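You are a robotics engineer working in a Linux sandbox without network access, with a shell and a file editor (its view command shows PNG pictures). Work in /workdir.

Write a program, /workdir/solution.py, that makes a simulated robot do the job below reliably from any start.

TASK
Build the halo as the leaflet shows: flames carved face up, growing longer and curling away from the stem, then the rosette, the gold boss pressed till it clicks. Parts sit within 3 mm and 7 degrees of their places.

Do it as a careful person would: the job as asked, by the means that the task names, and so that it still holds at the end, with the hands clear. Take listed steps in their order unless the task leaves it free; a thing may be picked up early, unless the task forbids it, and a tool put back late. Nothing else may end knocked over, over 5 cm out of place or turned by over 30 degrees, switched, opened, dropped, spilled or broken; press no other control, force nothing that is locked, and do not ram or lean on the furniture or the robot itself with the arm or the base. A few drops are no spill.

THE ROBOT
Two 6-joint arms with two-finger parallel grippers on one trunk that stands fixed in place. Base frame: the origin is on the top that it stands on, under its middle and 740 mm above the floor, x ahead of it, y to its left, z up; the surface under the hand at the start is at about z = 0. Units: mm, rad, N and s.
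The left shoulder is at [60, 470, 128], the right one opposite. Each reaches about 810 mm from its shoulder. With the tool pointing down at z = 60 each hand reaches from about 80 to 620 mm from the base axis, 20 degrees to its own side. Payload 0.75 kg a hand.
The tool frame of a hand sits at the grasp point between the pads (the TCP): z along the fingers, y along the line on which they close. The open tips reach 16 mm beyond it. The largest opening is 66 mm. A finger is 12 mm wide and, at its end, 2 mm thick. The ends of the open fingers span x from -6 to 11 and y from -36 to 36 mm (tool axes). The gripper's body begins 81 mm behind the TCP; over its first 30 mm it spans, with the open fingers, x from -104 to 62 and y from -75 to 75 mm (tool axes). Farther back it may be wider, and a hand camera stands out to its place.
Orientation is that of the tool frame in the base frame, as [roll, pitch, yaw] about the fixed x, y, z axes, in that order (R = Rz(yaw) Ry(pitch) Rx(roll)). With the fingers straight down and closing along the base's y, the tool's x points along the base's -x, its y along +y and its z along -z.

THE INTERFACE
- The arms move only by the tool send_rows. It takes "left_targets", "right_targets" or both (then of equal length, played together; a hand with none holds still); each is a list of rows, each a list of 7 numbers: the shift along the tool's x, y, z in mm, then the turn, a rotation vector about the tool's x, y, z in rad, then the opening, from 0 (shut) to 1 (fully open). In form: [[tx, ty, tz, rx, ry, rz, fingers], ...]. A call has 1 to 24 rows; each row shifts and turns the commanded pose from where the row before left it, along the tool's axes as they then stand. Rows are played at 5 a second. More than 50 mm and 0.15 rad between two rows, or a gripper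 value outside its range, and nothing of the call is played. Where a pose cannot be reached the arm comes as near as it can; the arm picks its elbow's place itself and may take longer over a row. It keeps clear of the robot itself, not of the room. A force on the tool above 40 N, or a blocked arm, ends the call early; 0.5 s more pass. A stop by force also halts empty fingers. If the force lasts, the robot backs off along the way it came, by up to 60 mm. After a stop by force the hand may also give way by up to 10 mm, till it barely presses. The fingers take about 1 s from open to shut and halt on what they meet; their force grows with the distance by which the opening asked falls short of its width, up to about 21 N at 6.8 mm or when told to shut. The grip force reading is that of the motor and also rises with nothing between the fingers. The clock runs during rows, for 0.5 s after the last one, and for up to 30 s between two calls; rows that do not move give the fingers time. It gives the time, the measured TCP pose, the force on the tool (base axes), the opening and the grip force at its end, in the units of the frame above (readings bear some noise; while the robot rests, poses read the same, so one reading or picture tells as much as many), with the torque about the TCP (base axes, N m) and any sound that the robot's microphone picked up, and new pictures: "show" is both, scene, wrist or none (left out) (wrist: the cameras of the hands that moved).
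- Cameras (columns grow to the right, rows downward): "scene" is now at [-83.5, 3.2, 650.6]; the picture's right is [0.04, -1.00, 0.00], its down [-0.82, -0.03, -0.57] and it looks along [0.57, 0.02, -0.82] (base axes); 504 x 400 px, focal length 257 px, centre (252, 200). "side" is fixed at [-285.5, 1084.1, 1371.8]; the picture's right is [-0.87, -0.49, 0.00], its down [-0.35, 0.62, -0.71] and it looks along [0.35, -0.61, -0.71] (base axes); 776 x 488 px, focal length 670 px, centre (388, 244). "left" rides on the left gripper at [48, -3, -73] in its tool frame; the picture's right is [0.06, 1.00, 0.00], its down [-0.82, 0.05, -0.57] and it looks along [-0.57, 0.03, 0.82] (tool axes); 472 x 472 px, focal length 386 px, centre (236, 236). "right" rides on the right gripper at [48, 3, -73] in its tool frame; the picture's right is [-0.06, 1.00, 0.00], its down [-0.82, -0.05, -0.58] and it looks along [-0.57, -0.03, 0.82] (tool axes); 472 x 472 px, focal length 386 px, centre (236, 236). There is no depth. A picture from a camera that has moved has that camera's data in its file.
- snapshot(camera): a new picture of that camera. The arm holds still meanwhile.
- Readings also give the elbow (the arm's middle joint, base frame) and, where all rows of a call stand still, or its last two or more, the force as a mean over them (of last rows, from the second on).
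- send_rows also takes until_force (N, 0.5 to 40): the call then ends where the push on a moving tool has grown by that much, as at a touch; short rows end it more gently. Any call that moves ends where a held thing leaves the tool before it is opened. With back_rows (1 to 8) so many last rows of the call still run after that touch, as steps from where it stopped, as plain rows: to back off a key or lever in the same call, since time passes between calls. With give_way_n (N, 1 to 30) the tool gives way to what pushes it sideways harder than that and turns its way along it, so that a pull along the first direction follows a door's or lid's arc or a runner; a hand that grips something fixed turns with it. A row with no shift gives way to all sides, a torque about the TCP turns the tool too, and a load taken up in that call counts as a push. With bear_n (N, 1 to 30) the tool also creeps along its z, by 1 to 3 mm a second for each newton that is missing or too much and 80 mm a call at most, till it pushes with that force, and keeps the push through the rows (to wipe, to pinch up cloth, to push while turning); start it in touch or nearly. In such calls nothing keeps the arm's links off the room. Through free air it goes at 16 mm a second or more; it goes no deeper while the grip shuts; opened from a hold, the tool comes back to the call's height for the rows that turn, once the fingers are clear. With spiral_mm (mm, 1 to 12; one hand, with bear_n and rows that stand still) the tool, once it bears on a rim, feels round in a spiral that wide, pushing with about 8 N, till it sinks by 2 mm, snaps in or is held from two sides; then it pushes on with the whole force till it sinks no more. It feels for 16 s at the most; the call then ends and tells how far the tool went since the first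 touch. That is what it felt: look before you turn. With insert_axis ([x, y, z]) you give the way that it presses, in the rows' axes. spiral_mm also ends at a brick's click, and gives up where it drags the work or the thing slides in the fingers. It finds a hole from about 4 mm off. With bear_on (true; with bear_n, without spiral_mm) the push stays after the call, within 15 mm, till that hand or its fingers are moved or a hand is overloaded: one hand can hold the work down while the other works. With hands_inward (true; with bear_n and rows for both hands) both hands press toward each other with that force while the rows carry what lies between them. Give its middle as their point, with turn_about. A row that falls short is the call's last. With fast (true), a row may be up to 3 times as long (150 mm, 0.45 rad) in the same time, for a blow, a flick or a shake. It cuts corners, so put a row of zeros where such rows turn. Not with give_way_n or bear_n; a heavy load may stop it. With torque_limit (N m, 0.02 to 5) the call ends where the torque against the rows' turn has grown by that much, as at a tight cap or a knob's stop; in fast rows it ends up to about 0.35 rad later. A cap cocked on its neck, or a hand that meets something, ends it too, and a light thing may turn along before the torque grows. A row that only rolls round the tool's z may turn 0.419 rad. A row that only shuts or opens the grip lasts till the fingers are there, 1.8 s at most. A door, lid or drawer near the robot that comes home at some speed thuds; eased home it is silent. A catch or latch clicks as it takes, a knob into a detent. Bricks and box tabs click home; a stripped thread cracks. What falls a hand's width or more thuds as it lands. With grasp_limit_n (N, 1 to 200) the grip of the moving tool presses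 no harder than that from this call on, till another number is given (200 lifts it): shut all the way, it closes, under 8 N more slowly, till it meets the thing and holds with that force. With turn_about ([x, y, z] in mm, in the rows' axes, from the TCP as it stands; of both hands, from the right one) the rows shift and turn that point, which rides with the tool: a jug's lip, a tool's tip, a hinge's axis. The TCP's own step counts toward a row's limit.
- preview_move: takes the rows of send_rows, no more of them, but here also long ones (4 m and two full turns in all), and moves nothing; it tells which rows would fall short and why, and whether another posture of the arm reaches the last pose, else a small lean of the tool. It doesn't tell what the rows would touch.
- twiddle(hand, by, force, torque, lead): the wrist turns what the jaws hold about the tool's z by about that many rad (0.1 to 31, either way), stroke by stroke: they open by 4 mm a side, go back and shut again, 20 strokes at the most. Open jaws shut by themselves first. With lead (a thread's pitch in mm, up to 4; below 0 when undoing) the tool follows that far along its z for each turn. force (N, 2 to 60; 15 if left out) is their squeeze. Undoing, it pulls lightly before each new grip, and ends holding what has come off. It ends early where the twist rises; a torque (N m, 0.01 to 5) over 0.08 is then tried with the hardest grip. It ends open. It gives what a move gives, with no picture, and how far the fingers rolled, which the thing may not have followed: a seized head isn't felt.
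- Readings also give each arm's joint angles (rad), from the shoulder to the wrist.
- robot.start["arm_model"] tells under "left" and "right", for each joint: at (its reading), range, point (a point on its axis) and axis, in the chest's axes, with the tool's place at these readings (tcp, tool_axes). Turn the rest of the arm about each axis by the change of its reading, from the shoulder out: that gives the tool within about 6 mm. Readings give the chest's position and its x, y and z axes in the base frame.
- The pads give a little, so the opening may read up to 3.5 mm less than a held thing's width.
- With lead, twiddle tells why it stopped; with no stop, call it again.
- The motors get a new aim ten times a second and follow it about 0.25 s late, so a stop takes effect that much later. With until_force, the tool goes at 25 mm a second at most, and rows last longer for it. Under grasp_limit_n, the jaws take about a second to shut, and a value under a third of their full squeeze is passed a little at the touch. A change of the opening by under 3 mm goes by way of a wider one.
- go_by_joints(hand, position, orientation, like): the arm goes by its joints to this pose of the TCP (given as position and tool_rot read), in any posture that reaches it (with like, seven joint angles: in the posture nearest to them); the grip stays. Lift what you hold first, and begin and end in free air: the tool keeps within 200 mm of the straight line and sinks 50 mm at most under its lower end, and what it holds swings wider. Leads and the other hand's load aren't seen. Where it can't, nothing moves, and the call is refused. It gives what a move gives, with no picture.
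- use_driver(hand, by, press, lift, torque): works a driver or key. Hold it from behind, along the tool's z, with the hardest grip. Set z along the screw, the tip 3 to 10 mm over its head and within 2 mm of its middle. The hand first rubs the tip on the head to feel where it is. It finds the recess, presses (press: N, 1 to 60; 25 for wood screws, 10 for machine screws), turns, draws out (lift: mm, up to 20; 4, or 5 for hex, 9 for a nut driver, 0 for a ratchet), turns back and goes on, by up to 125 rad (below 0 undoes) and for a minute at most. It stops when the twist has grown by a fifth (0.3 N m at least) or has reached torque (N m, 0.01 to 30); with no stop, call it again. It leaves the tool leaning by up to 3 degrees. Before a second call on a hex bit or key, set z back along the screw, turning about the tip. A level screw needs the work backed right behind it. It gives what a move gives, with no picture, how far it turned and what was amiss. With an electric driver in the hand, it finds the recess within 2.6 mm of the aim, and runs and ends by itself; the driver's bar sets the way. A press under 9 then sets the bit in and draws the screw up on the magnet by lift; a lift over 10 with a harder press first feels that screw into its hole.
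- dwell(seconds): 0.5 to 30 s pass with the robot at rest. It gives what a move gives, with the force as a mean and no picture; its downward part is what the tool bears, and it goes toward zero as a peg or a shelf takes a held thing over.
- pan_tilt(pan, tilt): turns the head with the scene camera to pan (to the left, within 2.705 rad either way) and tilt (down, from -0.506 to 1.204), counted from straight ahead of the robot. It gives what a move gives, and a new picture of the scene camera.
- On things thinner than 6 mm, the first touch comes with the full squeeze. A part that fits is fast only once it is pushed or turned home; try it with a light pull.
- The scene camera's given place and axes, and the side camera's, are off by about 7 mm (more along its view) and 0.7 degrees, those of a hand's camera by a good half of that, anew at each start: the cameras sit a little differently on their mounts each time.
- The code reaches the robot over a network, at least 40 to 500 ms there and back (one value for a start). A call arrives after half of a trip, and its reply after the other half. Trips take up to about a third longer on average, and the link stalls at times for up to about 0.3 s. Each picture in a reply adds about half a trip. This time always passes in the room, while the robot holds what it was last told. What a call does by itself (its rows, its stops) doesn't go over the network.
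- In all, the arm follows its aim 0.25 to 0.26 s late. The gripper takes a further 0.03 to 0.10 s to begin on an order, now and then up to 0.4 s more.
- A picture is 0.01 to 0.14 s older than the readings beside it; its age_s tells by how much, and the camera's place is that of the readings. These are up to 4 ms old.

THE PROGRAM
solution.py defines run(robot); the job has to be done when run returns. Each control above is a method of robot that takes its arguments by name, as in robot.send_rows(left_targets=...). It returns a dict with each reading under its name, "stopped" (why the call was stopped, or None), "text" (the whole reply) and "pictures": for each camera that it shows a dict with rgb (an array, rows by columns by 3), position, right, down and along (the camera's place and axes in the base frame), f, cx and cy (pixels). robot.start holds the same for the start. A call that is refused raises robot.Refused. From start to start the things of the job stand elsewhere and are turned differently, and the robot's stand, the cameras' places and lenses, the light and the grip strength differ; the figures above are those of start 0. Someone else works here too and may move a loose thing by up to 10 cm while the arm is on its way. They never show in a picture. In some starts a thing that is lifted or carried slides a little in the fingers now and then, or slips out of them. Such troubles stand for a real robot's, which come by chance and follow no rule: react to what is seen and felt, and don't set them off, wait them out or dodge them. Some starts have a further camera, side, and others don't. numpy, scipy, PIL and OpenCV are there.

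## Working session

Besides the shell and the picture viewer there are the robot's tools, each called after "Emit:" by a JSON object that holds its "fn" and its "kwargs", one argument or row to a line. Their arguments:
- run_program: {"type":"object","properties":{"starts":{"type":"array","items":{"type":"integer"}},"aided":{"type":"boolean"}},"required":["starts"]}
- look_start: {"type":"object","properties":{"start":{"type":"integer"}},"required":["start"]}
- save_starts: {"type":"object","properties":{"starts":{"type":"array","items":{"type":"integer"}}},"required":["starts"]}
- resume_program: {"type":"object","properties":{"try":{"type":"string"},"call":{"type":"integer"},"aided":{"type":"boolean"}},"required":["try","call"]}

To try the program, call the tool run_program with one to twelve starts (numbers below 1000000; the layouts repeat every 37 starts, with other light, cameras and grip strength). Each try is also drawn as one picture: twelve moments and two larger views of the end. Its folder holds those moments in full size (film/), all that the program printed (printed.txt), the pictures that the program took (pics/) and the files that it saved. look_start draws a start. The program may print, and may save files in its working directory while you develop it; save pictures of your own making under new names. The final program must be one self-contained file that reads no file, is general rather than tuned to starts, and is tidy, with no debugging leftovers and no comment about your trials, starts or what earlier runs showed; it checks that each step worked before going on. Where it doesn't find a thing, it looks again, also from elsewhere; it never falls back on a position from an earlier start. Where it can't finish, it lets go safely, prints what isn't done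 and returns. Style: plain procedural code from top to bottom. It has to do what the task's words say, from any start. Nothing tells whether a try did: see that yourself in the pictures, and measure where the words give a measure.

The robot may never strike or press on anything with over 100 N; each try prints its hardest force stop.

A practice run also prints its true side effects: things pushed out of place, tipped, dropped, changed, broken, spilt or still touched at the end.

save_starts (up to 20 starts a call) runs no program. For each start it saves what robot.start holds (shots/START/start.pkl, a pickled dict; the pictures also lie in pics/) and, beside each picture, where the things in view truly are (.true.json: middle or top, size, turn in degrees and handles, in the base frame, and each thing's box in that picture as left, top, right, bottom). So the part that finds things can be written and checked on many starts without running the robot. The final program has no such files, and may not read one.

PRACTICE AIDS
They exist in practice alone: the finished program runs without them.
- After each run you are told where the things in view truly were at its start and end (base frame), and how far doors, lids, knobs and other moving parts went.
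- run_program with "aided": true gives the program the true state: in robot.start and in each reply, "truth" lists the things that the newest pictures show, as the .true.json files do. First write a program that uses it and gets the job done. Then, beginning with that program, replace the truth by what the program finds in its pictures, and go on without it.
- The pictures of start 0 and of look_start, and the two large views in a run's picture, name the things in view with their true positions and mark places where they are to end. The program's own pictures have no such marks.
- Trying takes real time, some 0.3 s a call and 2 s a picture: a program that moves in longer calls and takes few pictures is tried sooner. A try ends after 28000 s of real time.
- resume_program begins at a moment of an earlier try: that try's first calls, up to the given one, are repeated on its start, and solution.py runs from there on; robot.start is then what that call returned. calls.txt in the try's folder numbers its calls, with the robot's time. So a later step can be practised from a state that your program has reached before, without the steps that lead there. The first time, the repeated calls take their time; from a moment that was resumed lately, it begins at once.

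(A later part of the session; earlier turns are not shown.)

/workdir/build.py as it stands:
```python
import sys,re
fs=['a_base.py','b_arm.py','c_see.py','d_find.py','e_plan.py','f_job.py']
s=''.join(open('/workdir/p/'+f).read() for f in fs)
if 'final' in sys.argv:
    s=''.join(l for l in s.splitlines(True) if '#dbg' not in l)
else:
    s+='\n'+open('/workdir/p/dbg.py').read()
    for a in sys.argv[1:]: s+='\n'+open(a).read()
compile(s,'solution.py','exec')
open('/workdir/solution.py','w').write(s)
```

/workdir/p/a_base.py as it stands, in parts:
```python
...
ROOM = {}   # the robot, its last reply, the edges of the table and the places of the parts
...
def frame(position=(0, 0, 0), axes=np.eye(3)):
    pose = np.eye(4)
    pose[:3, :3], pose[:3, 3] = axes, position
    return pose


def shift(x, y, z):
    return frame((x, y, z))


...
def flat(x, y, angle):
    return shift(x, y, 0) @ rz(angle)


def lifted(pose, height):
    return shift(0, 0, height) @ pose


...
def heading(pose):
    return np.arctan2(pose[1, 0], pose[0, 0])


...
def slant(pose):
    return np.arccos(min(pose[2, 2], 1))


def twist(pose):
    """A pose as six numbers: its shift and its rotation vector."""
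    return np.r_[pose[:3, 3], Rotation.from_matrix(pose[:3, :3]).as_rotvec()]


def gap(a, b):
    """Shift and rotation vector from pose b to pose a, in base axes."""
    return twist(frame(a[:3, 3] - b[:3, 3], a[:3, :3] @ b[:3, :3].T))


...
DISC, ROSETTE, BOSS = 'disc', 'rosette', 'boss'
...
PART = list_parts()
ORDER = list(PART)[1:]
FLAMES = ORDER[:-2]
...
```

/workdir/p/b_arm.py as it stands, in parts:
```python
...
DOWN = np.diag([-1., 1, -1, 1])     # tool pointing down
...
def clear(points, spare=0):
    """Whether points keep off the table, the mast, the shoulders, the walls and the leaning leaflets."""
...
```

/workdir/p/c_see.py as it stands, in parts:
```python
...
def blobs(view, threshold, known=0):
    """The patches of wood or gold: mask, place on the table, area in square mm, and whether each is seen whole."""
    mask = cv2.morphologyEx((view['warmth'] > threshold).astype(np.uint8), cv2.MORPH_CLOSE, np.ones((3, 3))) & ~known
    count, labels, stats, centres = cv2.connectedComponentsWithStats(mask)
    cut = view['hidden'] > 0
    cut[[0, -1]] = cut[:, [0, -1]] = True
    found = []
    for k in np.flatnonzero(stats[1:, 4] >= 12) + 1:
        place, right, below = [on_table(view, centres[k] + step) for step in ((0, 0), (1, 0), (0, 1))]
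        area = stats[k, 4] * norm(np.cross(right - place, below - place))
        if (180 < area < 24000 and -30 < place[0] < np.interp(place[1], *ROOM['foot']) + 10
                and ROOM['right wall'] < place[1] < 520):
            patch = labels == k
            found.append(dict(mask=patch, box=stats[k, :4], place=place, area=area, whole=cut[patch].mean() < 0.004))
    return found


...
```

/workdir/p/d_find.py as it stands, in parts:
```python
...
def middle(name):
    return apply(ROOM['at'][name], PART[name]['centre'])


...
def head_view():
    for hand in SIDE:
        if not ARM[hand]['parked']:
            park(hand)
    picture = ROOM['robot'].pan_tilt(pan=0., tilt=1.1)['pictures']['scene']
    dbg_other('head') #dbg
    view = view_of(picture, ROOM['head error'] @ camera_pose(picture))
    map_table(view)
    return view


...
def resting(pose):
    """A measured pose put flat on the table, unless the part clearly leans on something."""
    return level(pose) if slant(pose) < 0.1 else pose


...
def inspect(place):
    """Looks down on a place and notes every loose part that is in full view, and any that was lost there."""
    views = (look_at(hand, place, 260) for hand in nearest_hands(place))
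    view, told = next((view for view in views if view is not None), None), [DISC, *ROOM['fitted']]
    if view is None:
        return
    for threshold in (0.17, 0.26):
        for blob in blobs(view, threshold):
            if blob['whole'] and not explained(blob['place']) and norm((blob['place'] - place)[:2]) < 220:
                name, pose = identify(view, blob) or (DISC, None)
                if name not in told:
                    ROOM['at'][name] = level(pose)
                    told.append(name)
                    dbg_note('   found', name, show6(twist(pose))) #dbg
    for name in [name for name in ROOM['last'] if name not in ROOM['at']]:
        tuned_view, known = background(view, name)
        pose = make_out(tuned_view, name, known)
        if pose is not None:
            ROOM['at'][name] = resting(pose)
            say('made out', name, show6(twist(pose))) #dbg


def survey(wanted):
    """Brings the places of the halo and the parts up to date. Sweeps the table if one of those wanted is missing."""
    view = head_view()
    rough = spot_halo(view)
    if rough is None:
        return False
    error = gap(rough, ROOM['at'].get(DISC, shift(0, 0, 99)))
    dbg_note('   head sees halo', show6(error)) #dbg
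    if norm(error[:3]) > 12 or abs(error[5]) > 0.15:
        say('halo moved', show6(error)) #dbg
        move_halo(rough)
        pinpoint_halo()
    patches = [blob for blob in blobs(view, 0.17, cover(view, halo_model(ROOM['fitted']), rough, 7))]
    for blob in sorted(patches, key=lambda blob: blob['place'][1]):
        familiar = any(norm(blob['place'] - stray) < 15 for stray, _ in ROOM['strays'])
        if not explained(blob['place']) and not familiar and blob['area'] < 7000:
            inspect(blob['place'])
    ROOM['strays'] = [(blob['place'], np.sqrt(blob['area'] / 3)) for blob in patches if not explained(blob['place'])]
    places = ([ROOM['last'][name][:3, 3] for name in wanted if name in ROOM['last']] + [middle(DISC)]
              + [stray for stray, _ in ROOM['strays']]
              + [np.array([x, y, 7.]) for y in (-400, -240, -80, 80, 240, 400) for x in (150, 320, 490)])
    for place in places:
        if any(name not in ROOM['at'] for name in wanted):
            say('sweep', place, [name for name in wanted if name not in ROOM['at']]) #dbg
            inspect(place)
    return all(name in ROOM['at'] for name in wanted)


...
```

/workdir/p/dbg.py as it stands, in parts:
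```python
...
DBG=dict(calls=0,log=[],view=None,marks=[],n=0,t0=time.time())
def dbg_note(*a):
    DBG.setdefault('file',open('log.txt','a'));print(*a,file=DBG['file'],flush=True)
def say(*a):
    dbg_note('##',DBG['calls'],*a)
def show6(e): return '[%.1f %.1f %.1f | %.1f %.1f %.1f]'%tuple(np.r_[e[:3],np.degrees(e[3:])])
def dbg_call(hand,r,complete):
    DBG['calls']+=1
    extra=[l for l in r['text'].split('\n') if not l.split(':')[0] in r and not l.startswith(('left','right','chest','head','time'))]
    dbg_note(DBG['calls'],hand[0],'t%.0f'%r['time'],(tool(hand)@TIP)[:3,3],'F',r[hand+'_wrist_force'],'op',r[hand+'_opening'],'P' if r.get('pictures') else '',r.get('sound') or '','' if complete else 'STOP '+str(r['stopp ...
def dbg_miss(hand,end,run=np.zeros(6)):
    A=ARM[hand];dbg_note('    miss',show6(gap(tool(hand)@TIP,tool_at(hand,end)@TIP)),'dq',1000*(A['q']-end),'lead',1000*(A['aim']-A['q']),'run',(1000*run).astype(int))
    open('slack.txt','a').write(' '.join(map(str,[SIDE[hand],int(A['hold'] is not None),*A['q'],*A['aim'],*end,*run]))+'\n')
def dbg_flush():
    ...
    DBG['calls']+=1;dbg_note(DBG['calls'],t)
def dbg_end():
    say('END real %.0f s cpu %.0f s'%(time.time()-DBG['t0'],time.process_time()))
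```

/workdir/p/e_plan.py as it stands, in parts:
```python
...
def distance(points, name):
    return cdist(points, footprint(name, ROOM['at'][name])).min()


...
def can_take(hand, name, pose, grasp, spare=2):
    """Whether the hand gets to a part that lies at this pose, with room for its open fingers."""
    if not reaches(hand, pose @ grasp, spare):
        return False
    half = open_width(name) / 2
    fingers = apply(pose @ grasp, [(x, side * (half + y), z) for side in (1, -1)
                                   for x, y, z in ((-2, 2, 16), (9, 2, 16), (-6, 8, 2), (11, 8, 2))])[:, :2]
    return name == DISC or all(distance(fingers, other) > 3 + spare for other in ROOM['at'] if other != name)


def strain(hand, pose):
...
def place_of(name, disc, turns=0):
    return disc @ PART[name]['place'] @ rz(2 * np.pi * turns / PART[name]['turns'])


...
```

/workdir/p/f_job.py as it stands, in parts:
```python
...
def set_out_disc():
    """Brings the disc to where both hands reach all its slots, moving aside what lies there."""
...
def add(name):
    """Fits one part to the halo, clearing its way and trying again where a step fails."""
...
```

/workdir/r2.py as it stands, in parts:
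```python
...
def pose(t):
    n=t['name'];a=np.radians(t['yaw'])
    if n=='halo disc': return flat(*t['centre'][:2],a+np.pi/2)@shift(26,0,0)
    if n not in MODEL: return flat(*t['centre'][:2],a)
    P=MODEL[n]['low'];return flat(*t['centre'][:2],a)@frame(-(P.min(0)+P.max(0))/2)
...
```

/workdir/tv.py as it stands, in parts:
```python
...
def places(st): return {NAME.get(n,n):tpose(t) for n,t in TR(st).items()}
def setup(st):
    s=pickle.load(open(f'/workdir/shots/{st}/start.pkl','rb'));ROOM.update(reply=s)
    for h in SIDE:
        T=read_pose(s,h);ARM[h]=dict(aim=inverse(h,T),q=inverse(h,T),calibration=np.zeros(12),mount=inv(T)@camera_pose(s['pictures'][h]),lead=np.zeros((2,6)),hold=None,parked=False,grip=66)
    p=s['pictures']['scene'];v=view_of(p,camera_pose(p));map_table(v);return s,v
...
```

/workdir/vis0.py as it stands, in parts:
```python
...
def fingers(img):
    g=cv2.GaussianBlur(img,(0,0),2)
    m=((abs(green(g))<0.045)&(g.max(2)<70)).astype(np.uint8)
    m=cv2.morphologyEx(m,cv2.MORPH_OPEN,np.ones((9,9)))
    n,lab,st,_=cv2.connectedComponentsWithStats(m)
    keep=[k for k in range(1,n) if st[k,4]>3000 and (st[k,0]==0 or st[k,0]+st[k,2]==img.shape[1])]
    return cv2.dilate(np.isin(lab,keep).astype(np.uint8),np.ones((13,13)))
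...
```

```bash
cd /workdir && python3 - <<'E'
def sub(f,a,b):
    s=open(f).read();assert s.count(a)==1,(f,a,s.count(a));open(f,'w').write(s.replace(a,b))
sub('p/c_see.py',"""np.ones((3, 3))) & ~known
    count, labels, stats, centres = cv2.connectedComponentsWithStats(mask)""","""np.ones((3, 3)))
    count, labels, stats, centres = cv2.connectedComponentsWithStats((mask > known).astype(np.uint8))""")
sub('p/d_find.py',"if slant(pose) < 0.1 else pose","if slant(pose) < 0.1 and pose[2, 3] < 9 else pose")
sub('p/e_plan.py',"""                                   for x, y, z in ((-2, 2, 16), (9, 2, 16), (-6, 8, 2), (11, 8, 2))])[:, :2]
    return name == DISC or all(distance(fingers, other) > 3 + spare for other in ROOM['at'] if other != name)
""","""                                   for x, y, z in ((-2, 2, 16), (9, 2, 16), (-6, 8, 2), (11, 8, 2))])
    return all(distance(fingers[:, :2], other) > 3 + spare for other, place in ROOM['at'].items()
               if other != name and place[2, 3] + 14 > fingers[:, 2].min())
""")
E
cat > tp.py <<'E'
import tv
from tv import *
import time
G=vars(tv)
ev=[]
def fpick(hand,name,grasp):
    t=np.degrees(slant(grasp@DOWN));ev.append(name[:9]+':'+hand[0]+(' lean%d'%t if t>1 else ''));ROOM['last'][name]=ROOM['at'].pop(name);return True
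def fput(hand,name,spot): ev[-1]+='>%d,%d'%tuple(spot[:2,3]);ROOM['at'][name]=spot;return True
def ffit(hand,name): ev.pop();return True
def fnudge(name): ev.append('NUDGE '+name+str(middle(name)));raise StopIteration
G.update(say=lambda *a:0,pick=fpick,put=fput,fit_part=ffit,survey=lambda w:True,study_disc=lambda v:True,pinpoint_halo=lambda:True,dbg_save=lambda *a:0,nudge=fnudge)
for st in [int(a) for a in sys.argv[1:] if a.isdigit()] or range(37):
    t0=time.time();s,v=setup(st);P=places(st);ev.clear()
    ROOM.update(at={n:T for n,T in P.items() if n in PART},last={},fitted=[],strays=[(T[:3,3],90 if 'roof' in n else 20) for n,T in P.items() if n in('lantern roof','bud finial')])
    try:
        ok=set_out_disc()
        for n in ORDER: ok=ok and (n not in P or add(n))
    except StopIteration: ok=False
    print(st,ok,'%.0fs'%(time.time()-t0),round(np.degrees(heading(ROOM['site']))),ev,flush=True)
E
(python3 tp.py $(seq 0 18) > v/tp1.txt 2>&1 &  python3 tp.py $(seq 19 36) > v/tp2.txt 2>&1; wait); cat v/tp1.txt v/tp2.txt | sed 's/ flame//g' | cut -c1-230
```

```text
0 True 7s 18 ['left tiny:l>286,197', 'rosette:r>290,-190', 'disc:r>200,0', 'crown fla:r>195,-254']
1 False 7s -162 ['crown fla:r>348,-302', 'left medi:l>282,204', 'disc:r>200,0', 'NUDGE right medium[448.8 337.    7. ]']
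2 True 7s 18 ['crown fla:r>273,-228', 'boss:l>270,170', 'disc:r>200,0', 'right lon:r lean11>293,-230']
3 True 6s 54 ['right med:r>301,-223', 'right tin:r>364,-276', 'disc:r>210,0']
4 True 6s 87 ['rosette:r>310,-170', 'boss:l>130,170', 'disc:l>200,0']
5 True 5s 162 ['right tin:r>247,-197', 'disc:r>200,0', 'left medi:l>354,271']
6 False 5s 18 ['right med:l>277,199', 'rosette:r>270,-190', 'disc:r>200,0', 'NUDGE right long[ 593.6 -269.6    7. ]']
7 True 7s -129 ['crown fla:l>367,320', 'disc:l>210,0', 'left shor:r>400,-378']
8 False 7s 126 ['boss:l>290,190', 'disc:r>200,0', 'crown fla:r lean13>378,-352', 'NUDGE left tiny[509.  304.2   7. ]']
9 True 5s 18 ['disc:r>200,0', 'crown fla:r lean11>215,-250', 'left long:l>309,253']
10 True 6s 54 ['disc:l>220,0', 'crown fla:r>213,-254']
11 False 8s 18 ['right lon:l>273,222', 'disc:r lean11>200,0', 'crown fla:r lean8>385,-395', 'boss:l>230,190', 'left long:l>389,212', 'NUDGE left medium[568.5 269.2   7. ]']
12 True 5s 18 ['left long:l>336,265', 'right lon:r>372,-360', 'disc:r>200,0']
13 False 7s 18 ['disc:l>200,0', 'left medi:l>354,271', 'right sho:l>297,208', 'NUDGE left tiny[514.1 278.    7. ]']
14 False 7s 18 ['disc:l>200,0', 'crown fla:r>394,-409', 'right lon:r>402,-388', 'right med:l lean11>273,189', 'NUDGE right short[458.7 382.6   7. ]']
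15 True 5s 126 ['disc:r>200,0', 'right lon:l lean11>309,226']
16 True 4s -162 ['disc:r>200,0']
17 True 7s 18 ['disc:l>200,0', 'crown fla:r>397,-371', 'right lon:r>142,-226', 'right sho:l>257,189', 'rosette:l lean11>290,190']
18 True 5s 126 ['disc:r>200,0']
19 True 7s 18 ['disc:l>200,0', 'right lon:l lean11>373,122', 'rosette:r>270,-190']
20 True 8s 87 ['right med:l lean8>276,219', 'disc:r>200,0', 'left long:l>153,242', 'left medi:l>353,290']
21 True 6s 18 ['boss:l>270,170', 'disc:l>200,0', 'crown fla:r>308,-234', 'left tiny:r lean8>307,-217']
22 True 5s 18 ['left long:l>274,343', 'boss:r>270,-170', 'disc:r>200,0']
23 True 6s 126 ['crown fla:r>330,-245', 'left long:l>316,285', 'right lon:r>128,-230', 'disc:r>200,0']
24 True 6s 18 ['disc:r>200,0', 'crown fla:r>308,-234']
25 True 5s 54 ['disc:l>200,0', 'right med:l lean22>296,218']
26 True 7s 87 ['right med:l>276,219', 'disc:r>200,0', 'right lon:r lean11>299,-227']
27 True 6s -162 ['right tin:l>263,194', 'disc:r>200,0', 'left tiny:l>125,196']
28 True 7s 18 ['disc:r>200,0', 'right lon:r>402,-388', 'right med:l lean11>294,208', 'boss:l lean11>310,210']
29 False 7s 18 ['disc:r>200,0', 'NUDGE left medium[480.8 284.1   7. ]']
30 True 5s 18 ['left medi:l>282,224', 'disc:r>200,0', 'left tiny:r lean11>287,-197', 'right tin:r>311,-217']
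31 True 5s 162 ['disc:r>200,0', 'crown fla:r>394,-409', 'left shor:r>363,-300']
32 True 5s 54 ['disc:l>200,0', 'left medi:r lean11>286,-205']
33 True 7s -90 ['disc:r>210,0', 'right sho:r>293,-201', 'left tiny:l>282,193']
34 True 6s 126 ['disc:r>200,0', 'crown fla:r lean11>273,-228']
35 True 11s 54 ['left medi:l>282,204', 'disc:r>200,0', 'crown fla:r>420,-293', 'left long:r lean22>372,-199', 'right med:l lean34>277,199', 'right tin:r>292,-197']
36 True 7s 18 ['disc:l>200,0', 'crown fla:r>140,-232', 'right lon:r lean11>367,-290', 'left tiny:l>362,290', 'right tin:r>388,-337', 'boss:l lean11>390,330']
```

```bash
cd /workdir && python3 - <<'E'
s=open('p/dbg.py').read()
s=s[:s.index('def dbg_end')]+'''TNAME={'halo disc':DISC,'lotus rosette':ROSETTE,'gold boss':BOSS}
def dbg_pose(t):
    n=TNAME.get(t['name'],t['name']);a=np.radians(t['yaw'])
    if n==DISC: T=flat(*t['centre'][:2],a+np.pi/2)@shift(26,0,0)
    elif n not in FLAMES: T=flat(*t['centre'][:2],a)
    else: P=PART[n]['solids'][0][0];T=flat(*t['centre'][:2],a)@frame(-(P.min(0)+P.max(0))/2)
    return lifted(T,t['foot_top_z'][0])
def dbg_truth(r):
    for t in r.get('truth',[]): DBG.setdefault('truth',{})[TNAME.get(t['name'],t['name'])]=t
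def dbg_tell(name):
    t=DBG.get('truth',{}).get(name)
    return t and (t['centre'],t['yaw'],'tilt',t['tilt'],t['foot_top_z'])
def dbg_end():
    dbg_truth(ROOM['robot'].snapshot(camera='scene'));T=DBG.get('truth',{})
    if DISC in T:
        for n in ORDER:
            if n in T:
                e=twist(inv(place_of(n,dbg_pose(T[DISC])))@dbg_pose(T[n]))
                if n not in FLAMES: e[5]=(e[5]+np.pi/8)%(np.pi/4)-np.pi/8
                say('TRUE',n,show6(e),'tilt',T[n]['tilt'],T[n]['foot_top_z'])
    say('END real %.0f s cpu %.0f s'%(time.time()-DBG['t0'],time.process_time()))
'''
s=s.replace("    DBG['calls']+=1\n    extra","    DBG['calls']+=1;dbg_truth(r)\n    extra")
s=s.replace("    open('slack.txt','a')","    if 0: open('slack.txt','a')")
open('p/dbg.py','w').write(s)
def sub(f,a,b):
    s=open(f).read();assert s.count(a)==1,(f,a,s.count(a));open(f,'w').write(s.replace(a,b))
sub('p/d_find.py',"""    picture = ROOM['robot'].pan_tilt(pan=0., tilt=1.1)['pictures']['scene']
""","""    reply = ROOM['robot'].pan_tilt(pan=0., tilt=1.1)
    picture = reply['pictures']['scene']
    dbg_truth(reply) #dbg
""")
sub('p/d_find.py',"dbg_note('   found', name, show6(twist(pose))) #dbg","dbg_note('   found', name, show6(twist(pose)), name in DBG.get('truth',{}) and 'err '+show6(gap(pose,dbg_pose(DBG['truth'][name])))) #dbg")
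sub('p/d_find.py',"say('sweep', place, [name for name in wanted if name not in ROOM['at']]) #dbg","say('sweep', place, [(name,dbg_tell(name)) for name in wanted if name not in ROOM['at']]) #dbg")
E
python3 build.py
```

```text
(no output)
```

Emit:
{"fn": "run_program", "kwargs": {
  "starts": [6,11,5,0],
  "aided": true
}}

```text
start 6: the program ran to its end; ended at 543 s after 153 calls; force stops 0; side effects: none; picture: runs/022_start6/film.png
truly, at the start (base frame, mm): halo disc middle [363.0, -49.0, 19.0], turned 137.0 degrees; crown flame middle [446.0, -379.0, 8.0], turned -19.0 degrees; left long flame middle [385.0, 171.0, 8.0], turned -90.0 degrees; right long flame middle [600.0, -271.0, 8.0], turned -9.0 degrees; left medium flame middle [405.0, 271.0, 8.0], turned -154.0 degrees; right medium flame middle [188.0, 79.0, 8.0], turned -169.0 degrees; left short flame middle [191.0, -340.0, 8.0], turned 67.0 degrees; right short flame middle [203.0, 347.0, 8.0], turned 7.0 degrees; left tiny flame middle [88.0, 146.0, 8.0], turned 170.0 degrees; right tiny flame middle [99.0, -229.0, 8.0], turned 170.0 degrees; lotus rosette middle [176.0, -107.0, 7.0], turned -143.0 degrees; gold boss middle [491.0, 298.0, 9.0], turned -177.0 degrees; halo leaflet middle [596.0, -10.0, 133.0], turned -89.0 degrees
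truly, at the end (base frame, mm): halo disc middle [176.0, -9.0, 19.0], turned -73.0 degrees; crown flame middle [295.0, 28.0, 8.0], turned 16.0 degrees; left long flame middle [259.0, 71.0, 8.0], turned 54.0 degrees; right long flame middle [600.0, -271.0, 8.0], turned -9.0 degrees; left medium flame middle [405.0, 271.0, 8.0], turned -154.0 degrees; right medium flame middle [297.0, 184.0, 8.0], turned -52.0 degrees; left short flame middle [191.0, -340.0, 8.0], turned 67.0 degrees; right short flame middle [203.0, 347.0, 8.0], turned 7.0 degrees; left tiny flame middle [88.0, 146.0, 8.0], turned 170.0 degrees; right tiny flame middle [99.0, -229.0, 8.0], turned 170.0 degrees; lotus rosette middle [271.0, -192.0, 7.0], turned -128.0 degrees; gold boss middle [491.0, 298.0, 9.0], turned -177.0 degrees; bud finial middle [240.0, 450.0, 21.0], turned -90.0 degrees; lantern roof middle [365.0, 545.0, 32.0], turned -90.0 degrees; battery candle middle [240.0, 650.0, 31.0], turned -90.0 degrees; lantern base middle [335.0, 790.0, 20.0], turned -90.0 degrees
Not done: right long flame, left medium flame, right medium flame, left short flame, right short flame, left tiny flame, right tiny flame, rosette, boss

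start 11: the program ran to its end; ended at 225 s after 59 calls; force stops 0; side effects: none; picture: runs/022_start11/film.png
truly, at the start (base frame, mm): halo disc middle [390.0, -2.0, 19.0], turned -102.0 degrees; crown flame middle [291.0, -476.0, 8.0], turned 174.0 degrees; left long flame middle [385.0, 183.0, 8.0], turned 135.0 degrees; right long flame middle [148.0, -67.0, 8.0], turned -35.0 degrees; left medium flame middle [573.0, 267.0, 8.0], turned -45.0 degrees; right medium flame middle [364.0, 372.0, 8.0], turned 175.0 degrees; left short flame middle [349.0, -193.0, 8.0], turned -100.0 degrees; right short flame middle [487.0, 325.0, 8.0], turned -82.0 degrees; left tiny flame middle [362.0, 302.0, 8.0], turned 89.0 degrees; right tiny flame middle [250.0, -146.0, 8.0], turned 63.0 degrees; lotus rosette middle [81.0, -213.0, 7.0], turned 144.0 degrees; gold boss middle [239.0, 98.0, 9.0], turned -104.0 degrees; halo leaflet middle [609.0, -7.0, 133.0], turned -90.0 degrees
truly, at the end (base frame, mm): halo disc middle [390.0, -2.0, 19.0], turned -102.0 degrees; crown flame middle [291.0, -476.0, 8.0], turned 174.0 degrees; left long flame middle [385.0, 183.0, 8.0], turned 135.0 degrees; right long flame middle [148.0, -67.0, 8.0], turned -35.0 degrees; left medium flame middle [573.0, 267.0, 8.0], turned -45.0 degrees; right medium flame middle [364.0, 372.0, 8.0], turned 175.0 degrees; left short flame middle [349.0, -193.0, 8.0], turned -100.0 degrees; right short flame middle [487.0, 325.0, 8.0], turned -82.0 degrees; left tiny flame middle [362.0, 302.0, 8.0], turned 89.0 degrees; right tiny flame middle [250.0, -146.0, 8.0], turned 63.0 degrees; lotus rosette middle [81.0, -213.0, 7.0], turned 144.0 degrees; gold boss middle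 [239.0, 98.0, 9.0], turned -104.0 degrees; bud finial middle [240.0, 450.0, 21.0], turned -90.0 degrees; lantern roof middle [365.0, 545.0, 32.0], turned -90.0 degrees; battery candle middle [240.0, 650.0, 31.0], turned -90.0 degrees; lantern base middle [335.0, 790.0, 20.0], turned -90.0 degrees
Not done: crown flame, left long flame, right long flame, left medium flame, right medium flame, left short flame, right short flame, left tiny flame, right tiny flame, rosette, boss

start 5: the program ran to its end; ended at 1125 s after 323 calls; force stops 0; side effects: none; picture: runs/022_start5/film.png
truly, at the start (base frame, mm): halo disc middle [319.0, -10.0, 19.0], turned -90.0 degrees; crown flame middle [443.0, -141.0, 8.0], turned -166.0 degrees; left long flame middle [389.0, 144.0, 8.0], turned -36.0 degrees; right long flame middle [263.0, -394.0, 8.0], turned 9.0 degrees; left medium flame middle [467.0, 277.0, 8.0], turned 147.0 degrees; right medium flame middle [336.0, -132.0, 8.0], turned -78.0 degrees; left short flame middle [408.0, -227.0, 8.0], turned -90.0 degrees; right short flame middle [256.0, 113.0, 8.0], turned 105.0 degrees; left tiny flame middle [344.0, 350.0, 8.0], turned -119.0 degrees; right tiny flame middle [160.0, -104.0, 8.0], turned 22.0 degrees; lotus rosette middle [328.0, -233.0, 7.0], turned -62.0 degrees; lantern roof middle [365.0, 545.0, 32.0], turned -90.0 degrees; bud finial middle [240.0, 450.0, 21.0], turned -90.0 degrees; battery candle middle [240.0, 650.0, 31.0], turned -90.0 degrees; lantern base middle [335.0, 790.0, 20.0], turned -90.0 degrees; lantern leaflet middle [618.0, 790.0, 133.0], turned -90.0 degrees
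truly, at the end (base frame, mm): halo disc middle [223.0, 148.0, 21.0], turned 5.0 degrees; crown flame middle [205.0, 301.0, 8.0], turned 92.0 degrees; left long flame middle [165.0, 246.0, 8.0], turned 130.0 degrees; right long flame middle [265.0, 254.0, 8.0], turned 58.0 degrees; left medium flame middle [138.0, 195.0, 8.0], turned 166.0 degrees; right medium flame middle [299.0, 209.0, 8.0], turned 23.0 degrees; left short flame middle [147.0, 144.0, 8.0], turned -158.0 degrees; right short flame middle [300.0, 157.0, 8.0], turned -12.0 degrees; left tiny flame middle [344.0, 350.0, 8.0], turned -119.0 degrees; right tiny flame middle [252.0, -190.0, 8.0], turned 57.0 degrees; lotus rosette middle [328.0, -233.0, 7.0], turned -62.0 degrees; gold boss middle [471.0, 96.0, 9.0], turned 167.0 degrees; bud finial middle [240.0, 450.0, 21.0], turned -90.0 degrees; lantern roof middle [365.0, 545.0, 32.0], turned -90.0 degrees; battery candle middle [240.0, 650.0, 31.0], turned -90.0 degrees; lantern base middle [335.0, 790.0, 20.0], turned -90.0 degrees
Not done: right short flame, left tiny flame, right tiny flame, rosette, boss

start 0: the program ran to its end; ended at 918 s after 284 calls; force stops 0; side effects: none; picture: runs/022_start0/film.png
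truly, at the start (base frame, mm): halo disc middle [376.0, -36.0, 19.0], turned -89.0 degrees; crown flame middle [186.0, -173.0, 8.0], turned -125.0 degrees; left long flame middle [385.0, 131.0, 8.0], turned 155.0 degrees; right long flame middle [543.0, -360.0, 8.0], turned -121.0 degrees; left medium flame middle [147.0, 108.0, 8.0], turned 78.0 degrees; right medium flame middle [210.0, 351.0, 8.0], turned -70.0 degrees; left short flame middle [346.0, -247.0, 8.0], turned 21.0 degrees; right short flame middle [413.0, 258.0, 8.0], turned 99.0 degrees; left tiny flame middle [228.0, 92.0, 8.0], turned -72.0 degrees; right tiny flame middle [357.0, -359.0, 8.0], turned 19.0 degrees; lotus rosette middle [232.0, -43.0, 7.0], turned 48.0 degrees; gold boss middle [439.0, 322.0, 9.0], turned -112.0 degrees; lantern roof middle [365.0, 545.0, 32.0], turned -90.0 degrees; bud finial middle [240.0, 450.0, 21.0], turned -90.0 degrees; battery candle middle [240.0, 650.0, 31.0], turned -90.0 degrees; lantern base middle [335.0, 790.0, 20.0], turned -90.0 degrees
truly, at the end (base frame, mm): halo disc middle [170.0, -7.0, 19.0], turned -75.0 degrees; crown flame middle [290.0, 25.0, 8.0], turned 15.0 degrees; left long flame middle [391.0, 126.0, 8.0], turned 171.0 degrees; right long flame middle [543.0, -360.0, 8.0], turned -121.0 degrees; left medium flame middle [147.0, 108.0, 8.0], turned 78.0 degrees; right medium flame middle [210.0, 351.0, 8.0], turned -70.0 degrees; left short flame middle [346.0, -247.0, 8.0], turned 21.0 degrees; right short flame middle [413.0, 258.0, 8.0], turned 99.0 degrees; left tiny flame middle [292.0, 191.0, 8.0], turned -51.0 degrees; right tiny flame middle [357.0, -359.0, 8.0], turned 19.0 degrees; lotus rosette middle [288.0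, -189.0, 7.0], turned 96.0 degrees; gold boss middle [439.0, 322.0, 9.0], turned -112.0 degrees; bud finial middle [240.0, 450.0, 21.0], turned -90.0 degrees; lantern roof middle [365.0, 545.0, 32.0], turned -90.0 degrees; battery candle middle [240.0, 650.0, 31.0], turned -90.0 degrees; lantern base middle [335.0, 790.0, 20.0], turned -90.0 degrees
Not done: left long flame, right long flame, left medium flame, right medium flame, left short flame, right short flame, left tiny flame, right tiny flame, rosette, boss
```

```bash
cd /workdir; for s in 6 11 0; do echo == $s; grep "^##\|STOP" runs/022_start$s/log.txt | grep -v "saved\|TRUE" | sed 's/ flame//g' | cut -c1-150 | awk '{k=$3; if(k==p && k=="sweep"){n++; if(n>2) next} else n=0; p=k; print}' | head -90; done
```

```text
== 6
23 r t97 [ 176.3 -374.5  159.2] F [-1.5, -0.5, -2.2] op 66.1 P  STOP stopped in row 9 (right hand): the arm was blocked (upper arm on something outsid
26 r t109 [ 125.7 -292.6  176.2] F [-0.4, -0.9, -3.3] op 66.1   STOP stopped in row 6 (right hand): the arm was blocked (upper arm on something outsid
## 33 site [200.0 0.0 0.0 | 0.0 0.0 18.0]
## 35 pick rosette right [3.2 1.3 18.5 | 0.0 0.0 22.5]
## 39 put rosette right [270.0 -190.0 0.0 | 0.0 0.0 53.1]
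## 46 pick right medium left [16.0 1.2 18.5 | 0.0 0.0 0.0]
## 52 put right medium left [277.3 199.8 0.0 | 0.0 0.0 -50.6]
## 59 pick disc right [-3.5 0.0 36.0 | 0.0 0.0 180.0]
## 63 put disc right [200.0 0.0 0.0 | 0.0 0.0 18.0]
79 r t290 [ 230.8 -333.1  185.1] F [-1.7, -4.1, -2.9] op 65.9   STOP stopped in row 16 (right hand): the arm was blocked; the commanded pose is now th
## 88 pick crown right [16.0 0.0 18.5 | 0.0 0.0 0.0]
## 92 insert crown right
## 104 straighten [1.5 3.1 0.0 | 0.0 0.0 0.6]
## 107 seated crown 170 1.0 [0.4 -0.1 -0.6 | -0.4 0.5 0.0]
## 109 pick left long left [16.0 -1.2 18.5 | 0.0 0.0 0.0]
## 113 insert left long left
## 130 straighten [0.0 0.7 0.0 | 0.0 0.0 -1.6]
## 133 seated left long 182 1.0 [0.3 0.1 0.3 | -0.4 0.2 0.9]
## 152 END real 395 s cpu 79 s
== 11
23 r t102 [ 192.9 -374.6  162.1] F [0.4, -1.0, -1.1] op 66.3 P  STOP stopped in row 9 (right hand): the arm was blocked (upper arm on something outsid
26 r t114 [ 223.9 -346.1  194.6] F [1.5, -2.0, 1.8] op 66.3   STOP stopped in row 13 (right hand): the arm was blocked; the commanded pose is now the 
## 31 sweep [406.6  -5.5   7. ] [('rosette', ([81.0, -213.0, 7.0], 144.0, 'tilt', 0, [0.0, 13.0]))]
## 33 sweep [252.5 453.8   7. ] [('rosette', ([81.0, -213.0, 7.0], 144.0, 'tilt', 0, [0.0, 13.0]))]
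## 35 sweep [  85.2 -207.6    7. ] [('rosette', ([81.0, -213.0, 7.0], 144.0, 'tilt', 0, [0.0, 13.0]))]
37 r t149 [ 221.6 -402.5  201.9] F [-0.7, 0.7, -1.8] op 66.3 P  STOP stopped in row 5 (right hand): the arm was blocked (upper arm on something outsid
## 37 sweep [ 150. -400.    7.] [('rosette', ([81.0, -213.0, 7.0], 144.0, 'tilt', 0, [0.0, 13.0]))]
## 38 sweep [ 320. -400.    7.] [('rosette', ([81.0, -213.0, 7.0], 144.0, 'tilt', 0, [0.0, 13.0]))]
## 39 sweep [ 490. -400.    7.] [('rosette', ([81.0, -213.0, 7.0], 144.0, 'tilt', 0, [0.0, 13.0]))]
## 58 END real 131 s cpu 24 s
== 0
## 31 site [200.0 0.0 0.0 | 0.0 0.0 15.0]
## 33 pick rosette right [1.3 3.2 18.5 | 0.0 0.0 67.5]
## 37 put rosette right [290.0 -190.0 0.0 | 0.0 0.0 50.6]
## 43 pick left tiny left [16.0 -1.2 18.5 | 0.0 0.0 0.0]
## 47 put left tiny left [287.0 197.4 0.0 | 0.0 0.0 -50.6]
## 53 pick disc right [1.8 3.0 36.0 | 0.0 0.0 60.0]
## 57 put disc right [200.0 0.0 0.0 | 0.0 0.0 15.0]
## 79 pick crown right [9.0 0.0 18.5 | 0.0 0.0 180.0]
## 83 put crown right [195.0 -254.4 0.0 | 0.0 0.0 101.7]
## 90 pick crown right [16.0 0.0 18.5 | 0.0 0.0 0.0]
91 r t348 [ 227.  -356.3  144.4] F [-0.2, 0.0, -4.4] op 56.5 P  STOP stopped in row 10 (right hand): the arm was blocked; the commanded pose is now th
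98 r t366 [ 222.9 -375.5  198.5] F [2.6, 1.9, 0.8] op 65.4 P  STOP stopped in row 6 (right hand): the arm was blocked; the commanded pose is now the m
## 98 sweep [ 198.  -254.5    0. ] [('crown', ([190.0, -220.0, 8.0], 102.0, 'tilt', 0, [0.0, 16.0]))]
99 r t369 [ 220.6 -368.7  194. ] F [2.9, 1.7, 1.0] op 65.4 P  STOP stopped in row 4 (right hand): the arm was blocked; the commanded pose is now the m
## 99 sweep [188.3  -3.4   7. ] [('crown', ([190.0, -220.0, 8.0], 102.0, 'tilt', 0, [0.0, 16.0]))]
## 100 sweep [249.1 460.3   7. ] [('crown', ([190.0, -220.0, 8.0], 102.0, 'tilt', 0, [0.0, 16.0]))]
## 103 sweep [ 191.1 -228.2    7. ] [('crown', ([190.0, -220.0, 8.0], 102.0, 'tilt', 0, [0.0, 16.0]))]
105 r t387 [ 221.4 -372.2  193.5] F [3.9, 2.4, -0.1] op 65.4 P  STOP stopped in row 7 (right hand): the arm was blocked; the commanded pose is now the
## 105 sweep [ 150. -400.    7.] [('crown', ([190.0, -220.0, 8.0], 102.0, 'tilt', 0, [0.0, 16.0]))]
## 106 sweep [ 320. -400.    7.] [('crown', ([190.0, -220.0, 8.0], 102.0, 'tilt', 0, [0.0, 16.0]))]
## 107 sweep [ 490. -400.    7.] [('crown', ([190.0, -220.0, 8.0], 102.0, 'tilt', 0, [0.0, 16.0]))]
## 109 pick crown right [16.0 0.0 18.5 | 0.0 0.0 0.0]
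113 r t414 [ 228.5 -357.2  152. ] F [-1.0, -2.7, 1.6] op 56.6   STOP stopped in row 13 (right hand): the arm was blocked (upper arm on something outsi
## 115 sweep [ 198.2 -254.4    0. ] [('crown', ([190.0, -220.0, 8.0], 102.0, 'tilt', 0, [0.0, 16.0]))]
## 116 pick crown right [16.0 0.0 18.5 | 0.0 0.0 0.0]
## 120 insert crown right
## 129 seated crown 170 0.99 [0.4 -0.1 -1.6 | -0.7 0.3 -0.4]
## 131 pick left long left [16.0 -1.2 18.5 | 0.0 0.0 0.0]
## 142 pick left long left [16.0 -1.2 18.5 | 0.0 0.0 0.0]
## 153 pick left long left [16.0 -1.2 18.5 | 0.0 0.0 0.0]
## 164 pick left long left [16.0 -1.2 18.5 | 0.0 0.0 0.0]
## 175 pick left long left [16.0 -1.2 18.5 | 0.0 0.0 0.0]
## 186 pick left long left [16.0 -1.2 18.5 | 0.0 0.0 0.0]
## 197 pick left long left [16.0 -1.2 18.5 | 0.0 0.0 0.0]
## 208 pick left long left [16.0 -1.2 18.5 | 0.0 0.0 0.0]
## 219 pick left long left [16.0 -1.2 18.5 | 0.0 0.0 0.0]
## 230 pick left long left [16.0 -1.2 18.5 | 0.0 0.0 0.0]
## 241 pick left long left [16.0 -1.2 18.5 | 0.0 0.0 0.0]
## 252 pick left long left [16.0 -1.2 18.5 | 0.0 0.0 0.0]
## 263 pick left long left [16.0 -1.2 18.5 | 0.0 0.0 0.0]
## 274 pick left long left [16.0 -1.2 18.5 | 0.0 0.0 0.0]
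## 283 END real 576 s cpu 101 s
```

```bash
cd /workdir && grep -h -A1 "STOP" runs/022_start*/log.txt | grep -v "^--" | cut -c1-330 | head -40; sed -n '/^## 131 pick/,/^## 142/p' runs/022_start0/log.txt | cut -c1-170
```

```text
91 r t348 [ 227.  -356.3  144.4] F [-0.2, 0.0, -4.4] op 56.5 P  STOP stopped in row 10 (right hand): the arm was blocked; the commanded pose is now the measured one 
    miss [34.0 -114.3 111.7 | -0.3 0.9 -56.8] dq [-463.7 -381.9  -72.5   12.   466.2  525.1] lead [0. 0. 0. 0. 0. 0.] run [ 837  446   50   -7 -707 -934]
98 r t366 [ 222.9 -375.5  198.5] F [2.6, 1.9, 0.8] op 65.4 P  STOP stopped in row 6 (right hand): the arm was blocked; the commanded pose is now the measured one 
    miss [46.0 -117.4 34.4 | 6.1 -11.8 -39.1] dq [-501.1 -348.9  158.3  -38.3  -20.9  192.1] lead [0. 0. 0. 0. 0. 0.] run [ 865  414 -156   45   28 -216]
99 r t369 [ 220.6 -368.7  194. ] F [2.9, 1.7, 1.0] op 65.4 P  STOP stopped in row 4 (right hand): the arm was blocked; the commanded pose is now the measured one 
    miss [38.6 -85.7 37.3 | 4.9 -10.9 -32.1] dq [-389.5 -271.    76.6  -39.5    5.3  182.1] lead [0. 0. 0. 0. 0. 0.] run [ 428  292  -74   39   -5 -192]
105 r t387 [ 221.4 -372.2  193.5] F [3.9, 2.4, -0.1] op 65.4 P  STOP stopped in row 7 (right hand): the arm was blocked; the commanded pose is now the measured one 
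    miss [44.1 -113.8 29.8 | 5.7 -10.9 -37.7] dq [-483.2 -336.5  165.8  -34.8  -26.   184.6] lead [0. 0. 0. 0. 0. 0.] run [ 862  411 -162   42   32 -218]
113 r t414 [ 228.5 -357.2  152. ] F [-1.0, -2.7, 1.6] op 56.6   STOP stopped in row 13 (right hand): the arm was blocked (upper arm on something outside); the commanded pose is now the measured one 
    miss [-18.0 72.8 -62.0 | -0.1 0.7 42.6] dq [ 384.4   65.7  163.2    0.3 -217.2 -358.8] lead [0. 0. 0. 0. 0. 0.] run [-831    1 -227   -4  654  947]
23 r t102 [ 192.9 -374.6  162.1] F [0.4, -1.0, -1.1] op 66.3 P  STOP stopped in row 9 (right hand): the arm was blocked (upper arm on something outside); the commanded pose is now the measured one 
    miss [108.1 -133.5 -1.6 | 4.0 -1.6 -46.8] dq [-843.8 -280.2  234.8    3.2  -26.2  -27.5] lead [0. 0. 0. 0. 0. 0.] run [1449  291 -239   -5   28    9]
26 r t114 [ 223.9 -346.1  194.6] F [1.5, -2.0, 1.8] op 66.3   STOP stopped in row 13 (right hand): the arm was blocked; the commanded pose is now the measured one 
    miss [-22.6 83.9 -19.4 | -4.4 3.3 27.9] dq [482.2 111.9  -9.8 -43.8 -17.8  -5.2] lead [0. 0. 0. 0. 0. 0.] run [-1143  -868    -7    51    17    -1]
37 r t149 [ 221.6 -402.5  201.9] F [-0.7, 0.7, -1.8] op 66.3 P  STOP stopped in row 5 (right hand): the arm was blocked (upper arm on something outside); the commanded pose is now the measured one 
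    miss [137.2 -161.2 38.3 | 10.7 -13.0 -71.7] dq [-1031.8  -395.9   159.3   -33.2   -26.    232.7] lead [0. 0. 0. 0. 0. 0.] run [1255  404 -181   66    7 -231]
26 r t106 [ 216.1 -335.2  194.9] F [-1.3, -6.1, -2.6] op 66.1   STOP stopped in row 11 (right hand): the arm was blocked; the commanded pose is now the measured one 
    miss [-30.4 94.8 -19.1 | -4.4 3.9 32.4] dq [541.6 121.9 -17.8 -38.3 -10.  -24. ] lead [0. 0. 0. 0. 0. 0.] run [-1079  -759    -8    43     8   219]
23 r t97 [ 176.3 -374.5  159.2] F [-1.5, -0.5, -2.2] op 66.1 P  STOP stopped in row 9 (right hand): the arm was blocked (upper arm on something outside); the commanded pose is now the measured one 
    miss [12.2 -3.1 -4.4 | -0.8 0.3 -3.3] dq [-60.6  39.4 -10.3  -7.4 -14.8  -0.8] lead [0. 0. 0. 0. 0. 0.] run [ 542 -693  732   27   48  -30]
26 r t109 [ 125.7 -292.6  176.2] F [-0.4, -0.9, -3.3] op 66.1   STOP stopped in row 6 (right hand): the arm was blocked (upper arm on something outside); the commanded pose is now the measured one 
    miss [-120.8 137.4 -37.8 | -11.3 8.1 68.0] dq [1074.5  162.4   29.5  -59.7   28.7 -116.1] lead [0. 0. 0. 0. 0. 0.] run [-1214    43   -84    78   -39    -5]
79 r t290 [ 230.8 -333.1  185.1] F [-1.7, -4.1, -2.9] op 65.9   STOP stopped in row 16 (right hand): the arm was blocked; the commanded pose is now the measured one 
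    miss [-15.7 96.9 -28.9 | -0.5 -0.1 -0.3] dq [ 465.6   99.    27.4   -7.7 -122.3  471.2] lead [0. 0. 0. 0. 0. 0.] run [-1154 -1155   -24     4   300 -2260]
## 131 pick left long flame left [16.0 -1.2 18.5 | 0.0 0.0 0.0]
132 l t474 [342.5 228.6 104.8] F [-6.5, 6.7, -1.6] op 56.6    
133 l t478 [389.8 121.2  25. ] F [2.0, -0.5, 3.5] op 56.6 P   
    miss [-8.1 -2.8 -7.0 | -0.2 1.3 -0.4] dq [ -7.7   6.9  13.3 -20.4  -6.8   6.6] lead [  5.7 -14.3  -9.8  20.5  -1.2  -2.6] run [-595 1062   46    5  -80 2985]
   sight left long flame 271 0.99 [0.5 0.5 0.1 | -0.1 0.2 -0.1]
134 l t480 [388.7 121.5  25.5] F [0.2, -1.0, -5.4] op 56.6 P   
    miss [-8.1 -1.9 -6.9 | -0.1 1.5 0.1] dq [ -5.6   7.3  12.2 -22.2  -2.    0.6] lead [  7.3 -40.1 -23.2  23.7   4.2  -3.8] run [  5  -7 -11  20   5  -5]
   sight left long flame 269 0.99 [0.0 -0.4 0.1 | -0.0 0.2 -0.0]
135 l t482 [388.9 121.5  26.2] F [0.3, -1.1, -4.5] op 56.6 P   
    miss [-8.5 -2.5 -6.2 | -0.0 1.6 0.2] dq [ -7.1   7.9   8.8 -22.    1.9  -1.7] lead [  8.8 -40.8 -18.4  23.5   1.1  -2.7] run [ 5 -6 -9 22  1  0]
   sight left long flame 267 0.99 [-0.2 0.4 0.0 | 0.0 0.2 0.0]
136 l t484 [390.6 119.9  27.7] F [0.8, -0.7, -3.5] op 56.6 P   
    miss [-6.8 -3.6 -4.6 | -0.4 1.2 0.2] dq [ -6.3   5.5   6.9 -21.9  -3.2  -1.1] lead [  8.  -38.6 -16.6  23.4  -4.8  -2.3] run [ 5 -5 -8 21 -1  0]
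137 l t486 [388.  120.1   1.7] F [-1.0, -0.1, 18.4] op 57.2    
    miss [-8.4 -2.4 -0.8 | -0.2 1.3 0.9] dq [ -7.8  -3.4   8.9 -20.8   6.5 -15.2] lead [  9.1  -4.1  -6.9  21.  -14.5  11.8] run [  5  36  27  20 -74   0]
138 l t488 [386.2 124.4  39.1] F [4.4, -4.2, -4.7] op 56.3    
    miss [-1.8 4.3 -7.6 | 0.7 0.8 -0.2] dq [ 4.1  7.8 13.9 -1.2 -3.1  8.4] lead [  5.  -41.5 -24.9  21.2   6.1 -11.9] run [  0 -60 -57   0 118  -2]
139 l t494 [278.4 351.8 166.9] F [6.4, -4.7, 1.2] op 56.3    
140 l t497 [244.9 429.3 208.6] F [1.1, -0.7, -4.8] op 56.3    
    miss [-1.6 -0.7 -5.4 | 0.0 1.9 -0.6] dq [ 1.5 17.9  7.1 -6.4  6.8 10.9] lead [  1.  -26.6 -17.8   6.9  -4.8 -14.9] run [  600 -1055    -1    19   343 -2980]
141 head
   head sees halo [3.0 2.7 0.0 | 0.0 0.0 -0.0]
142 l t502 [369.  157.7 157.6] F [-11.1, 11.9, -5.5] op 65.3 P   
    miss [-4.0 -1.7 -7.0 | 0.1 1.5 -0.3] dq [ -1.7   8.5  13.4 -16.3  -3.    3.1] lead [  0.8 -16.5 -24.4  14.8   6.   -0.2] run [ -575  1089 -1129    -9   329   202]
   like left long flame 0.94 0.88 302 [406.5 116.6   2.3]
   like crown flame 0.82 0.56 210 [408.7 104.8 -10.5]
   like left medium flame 0.8 0.55 158 [400.7 121.    5.8]
   found left long flame [406.5 116.6 2.3 | 0.6 0.4 154.7] err [-1.0 0.1 2.3 | -0.2 0.4 -0.3]
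## 142 pick left long flame left [16.0 -1.2 18.5 | 0.0 0.0 0.0]
```

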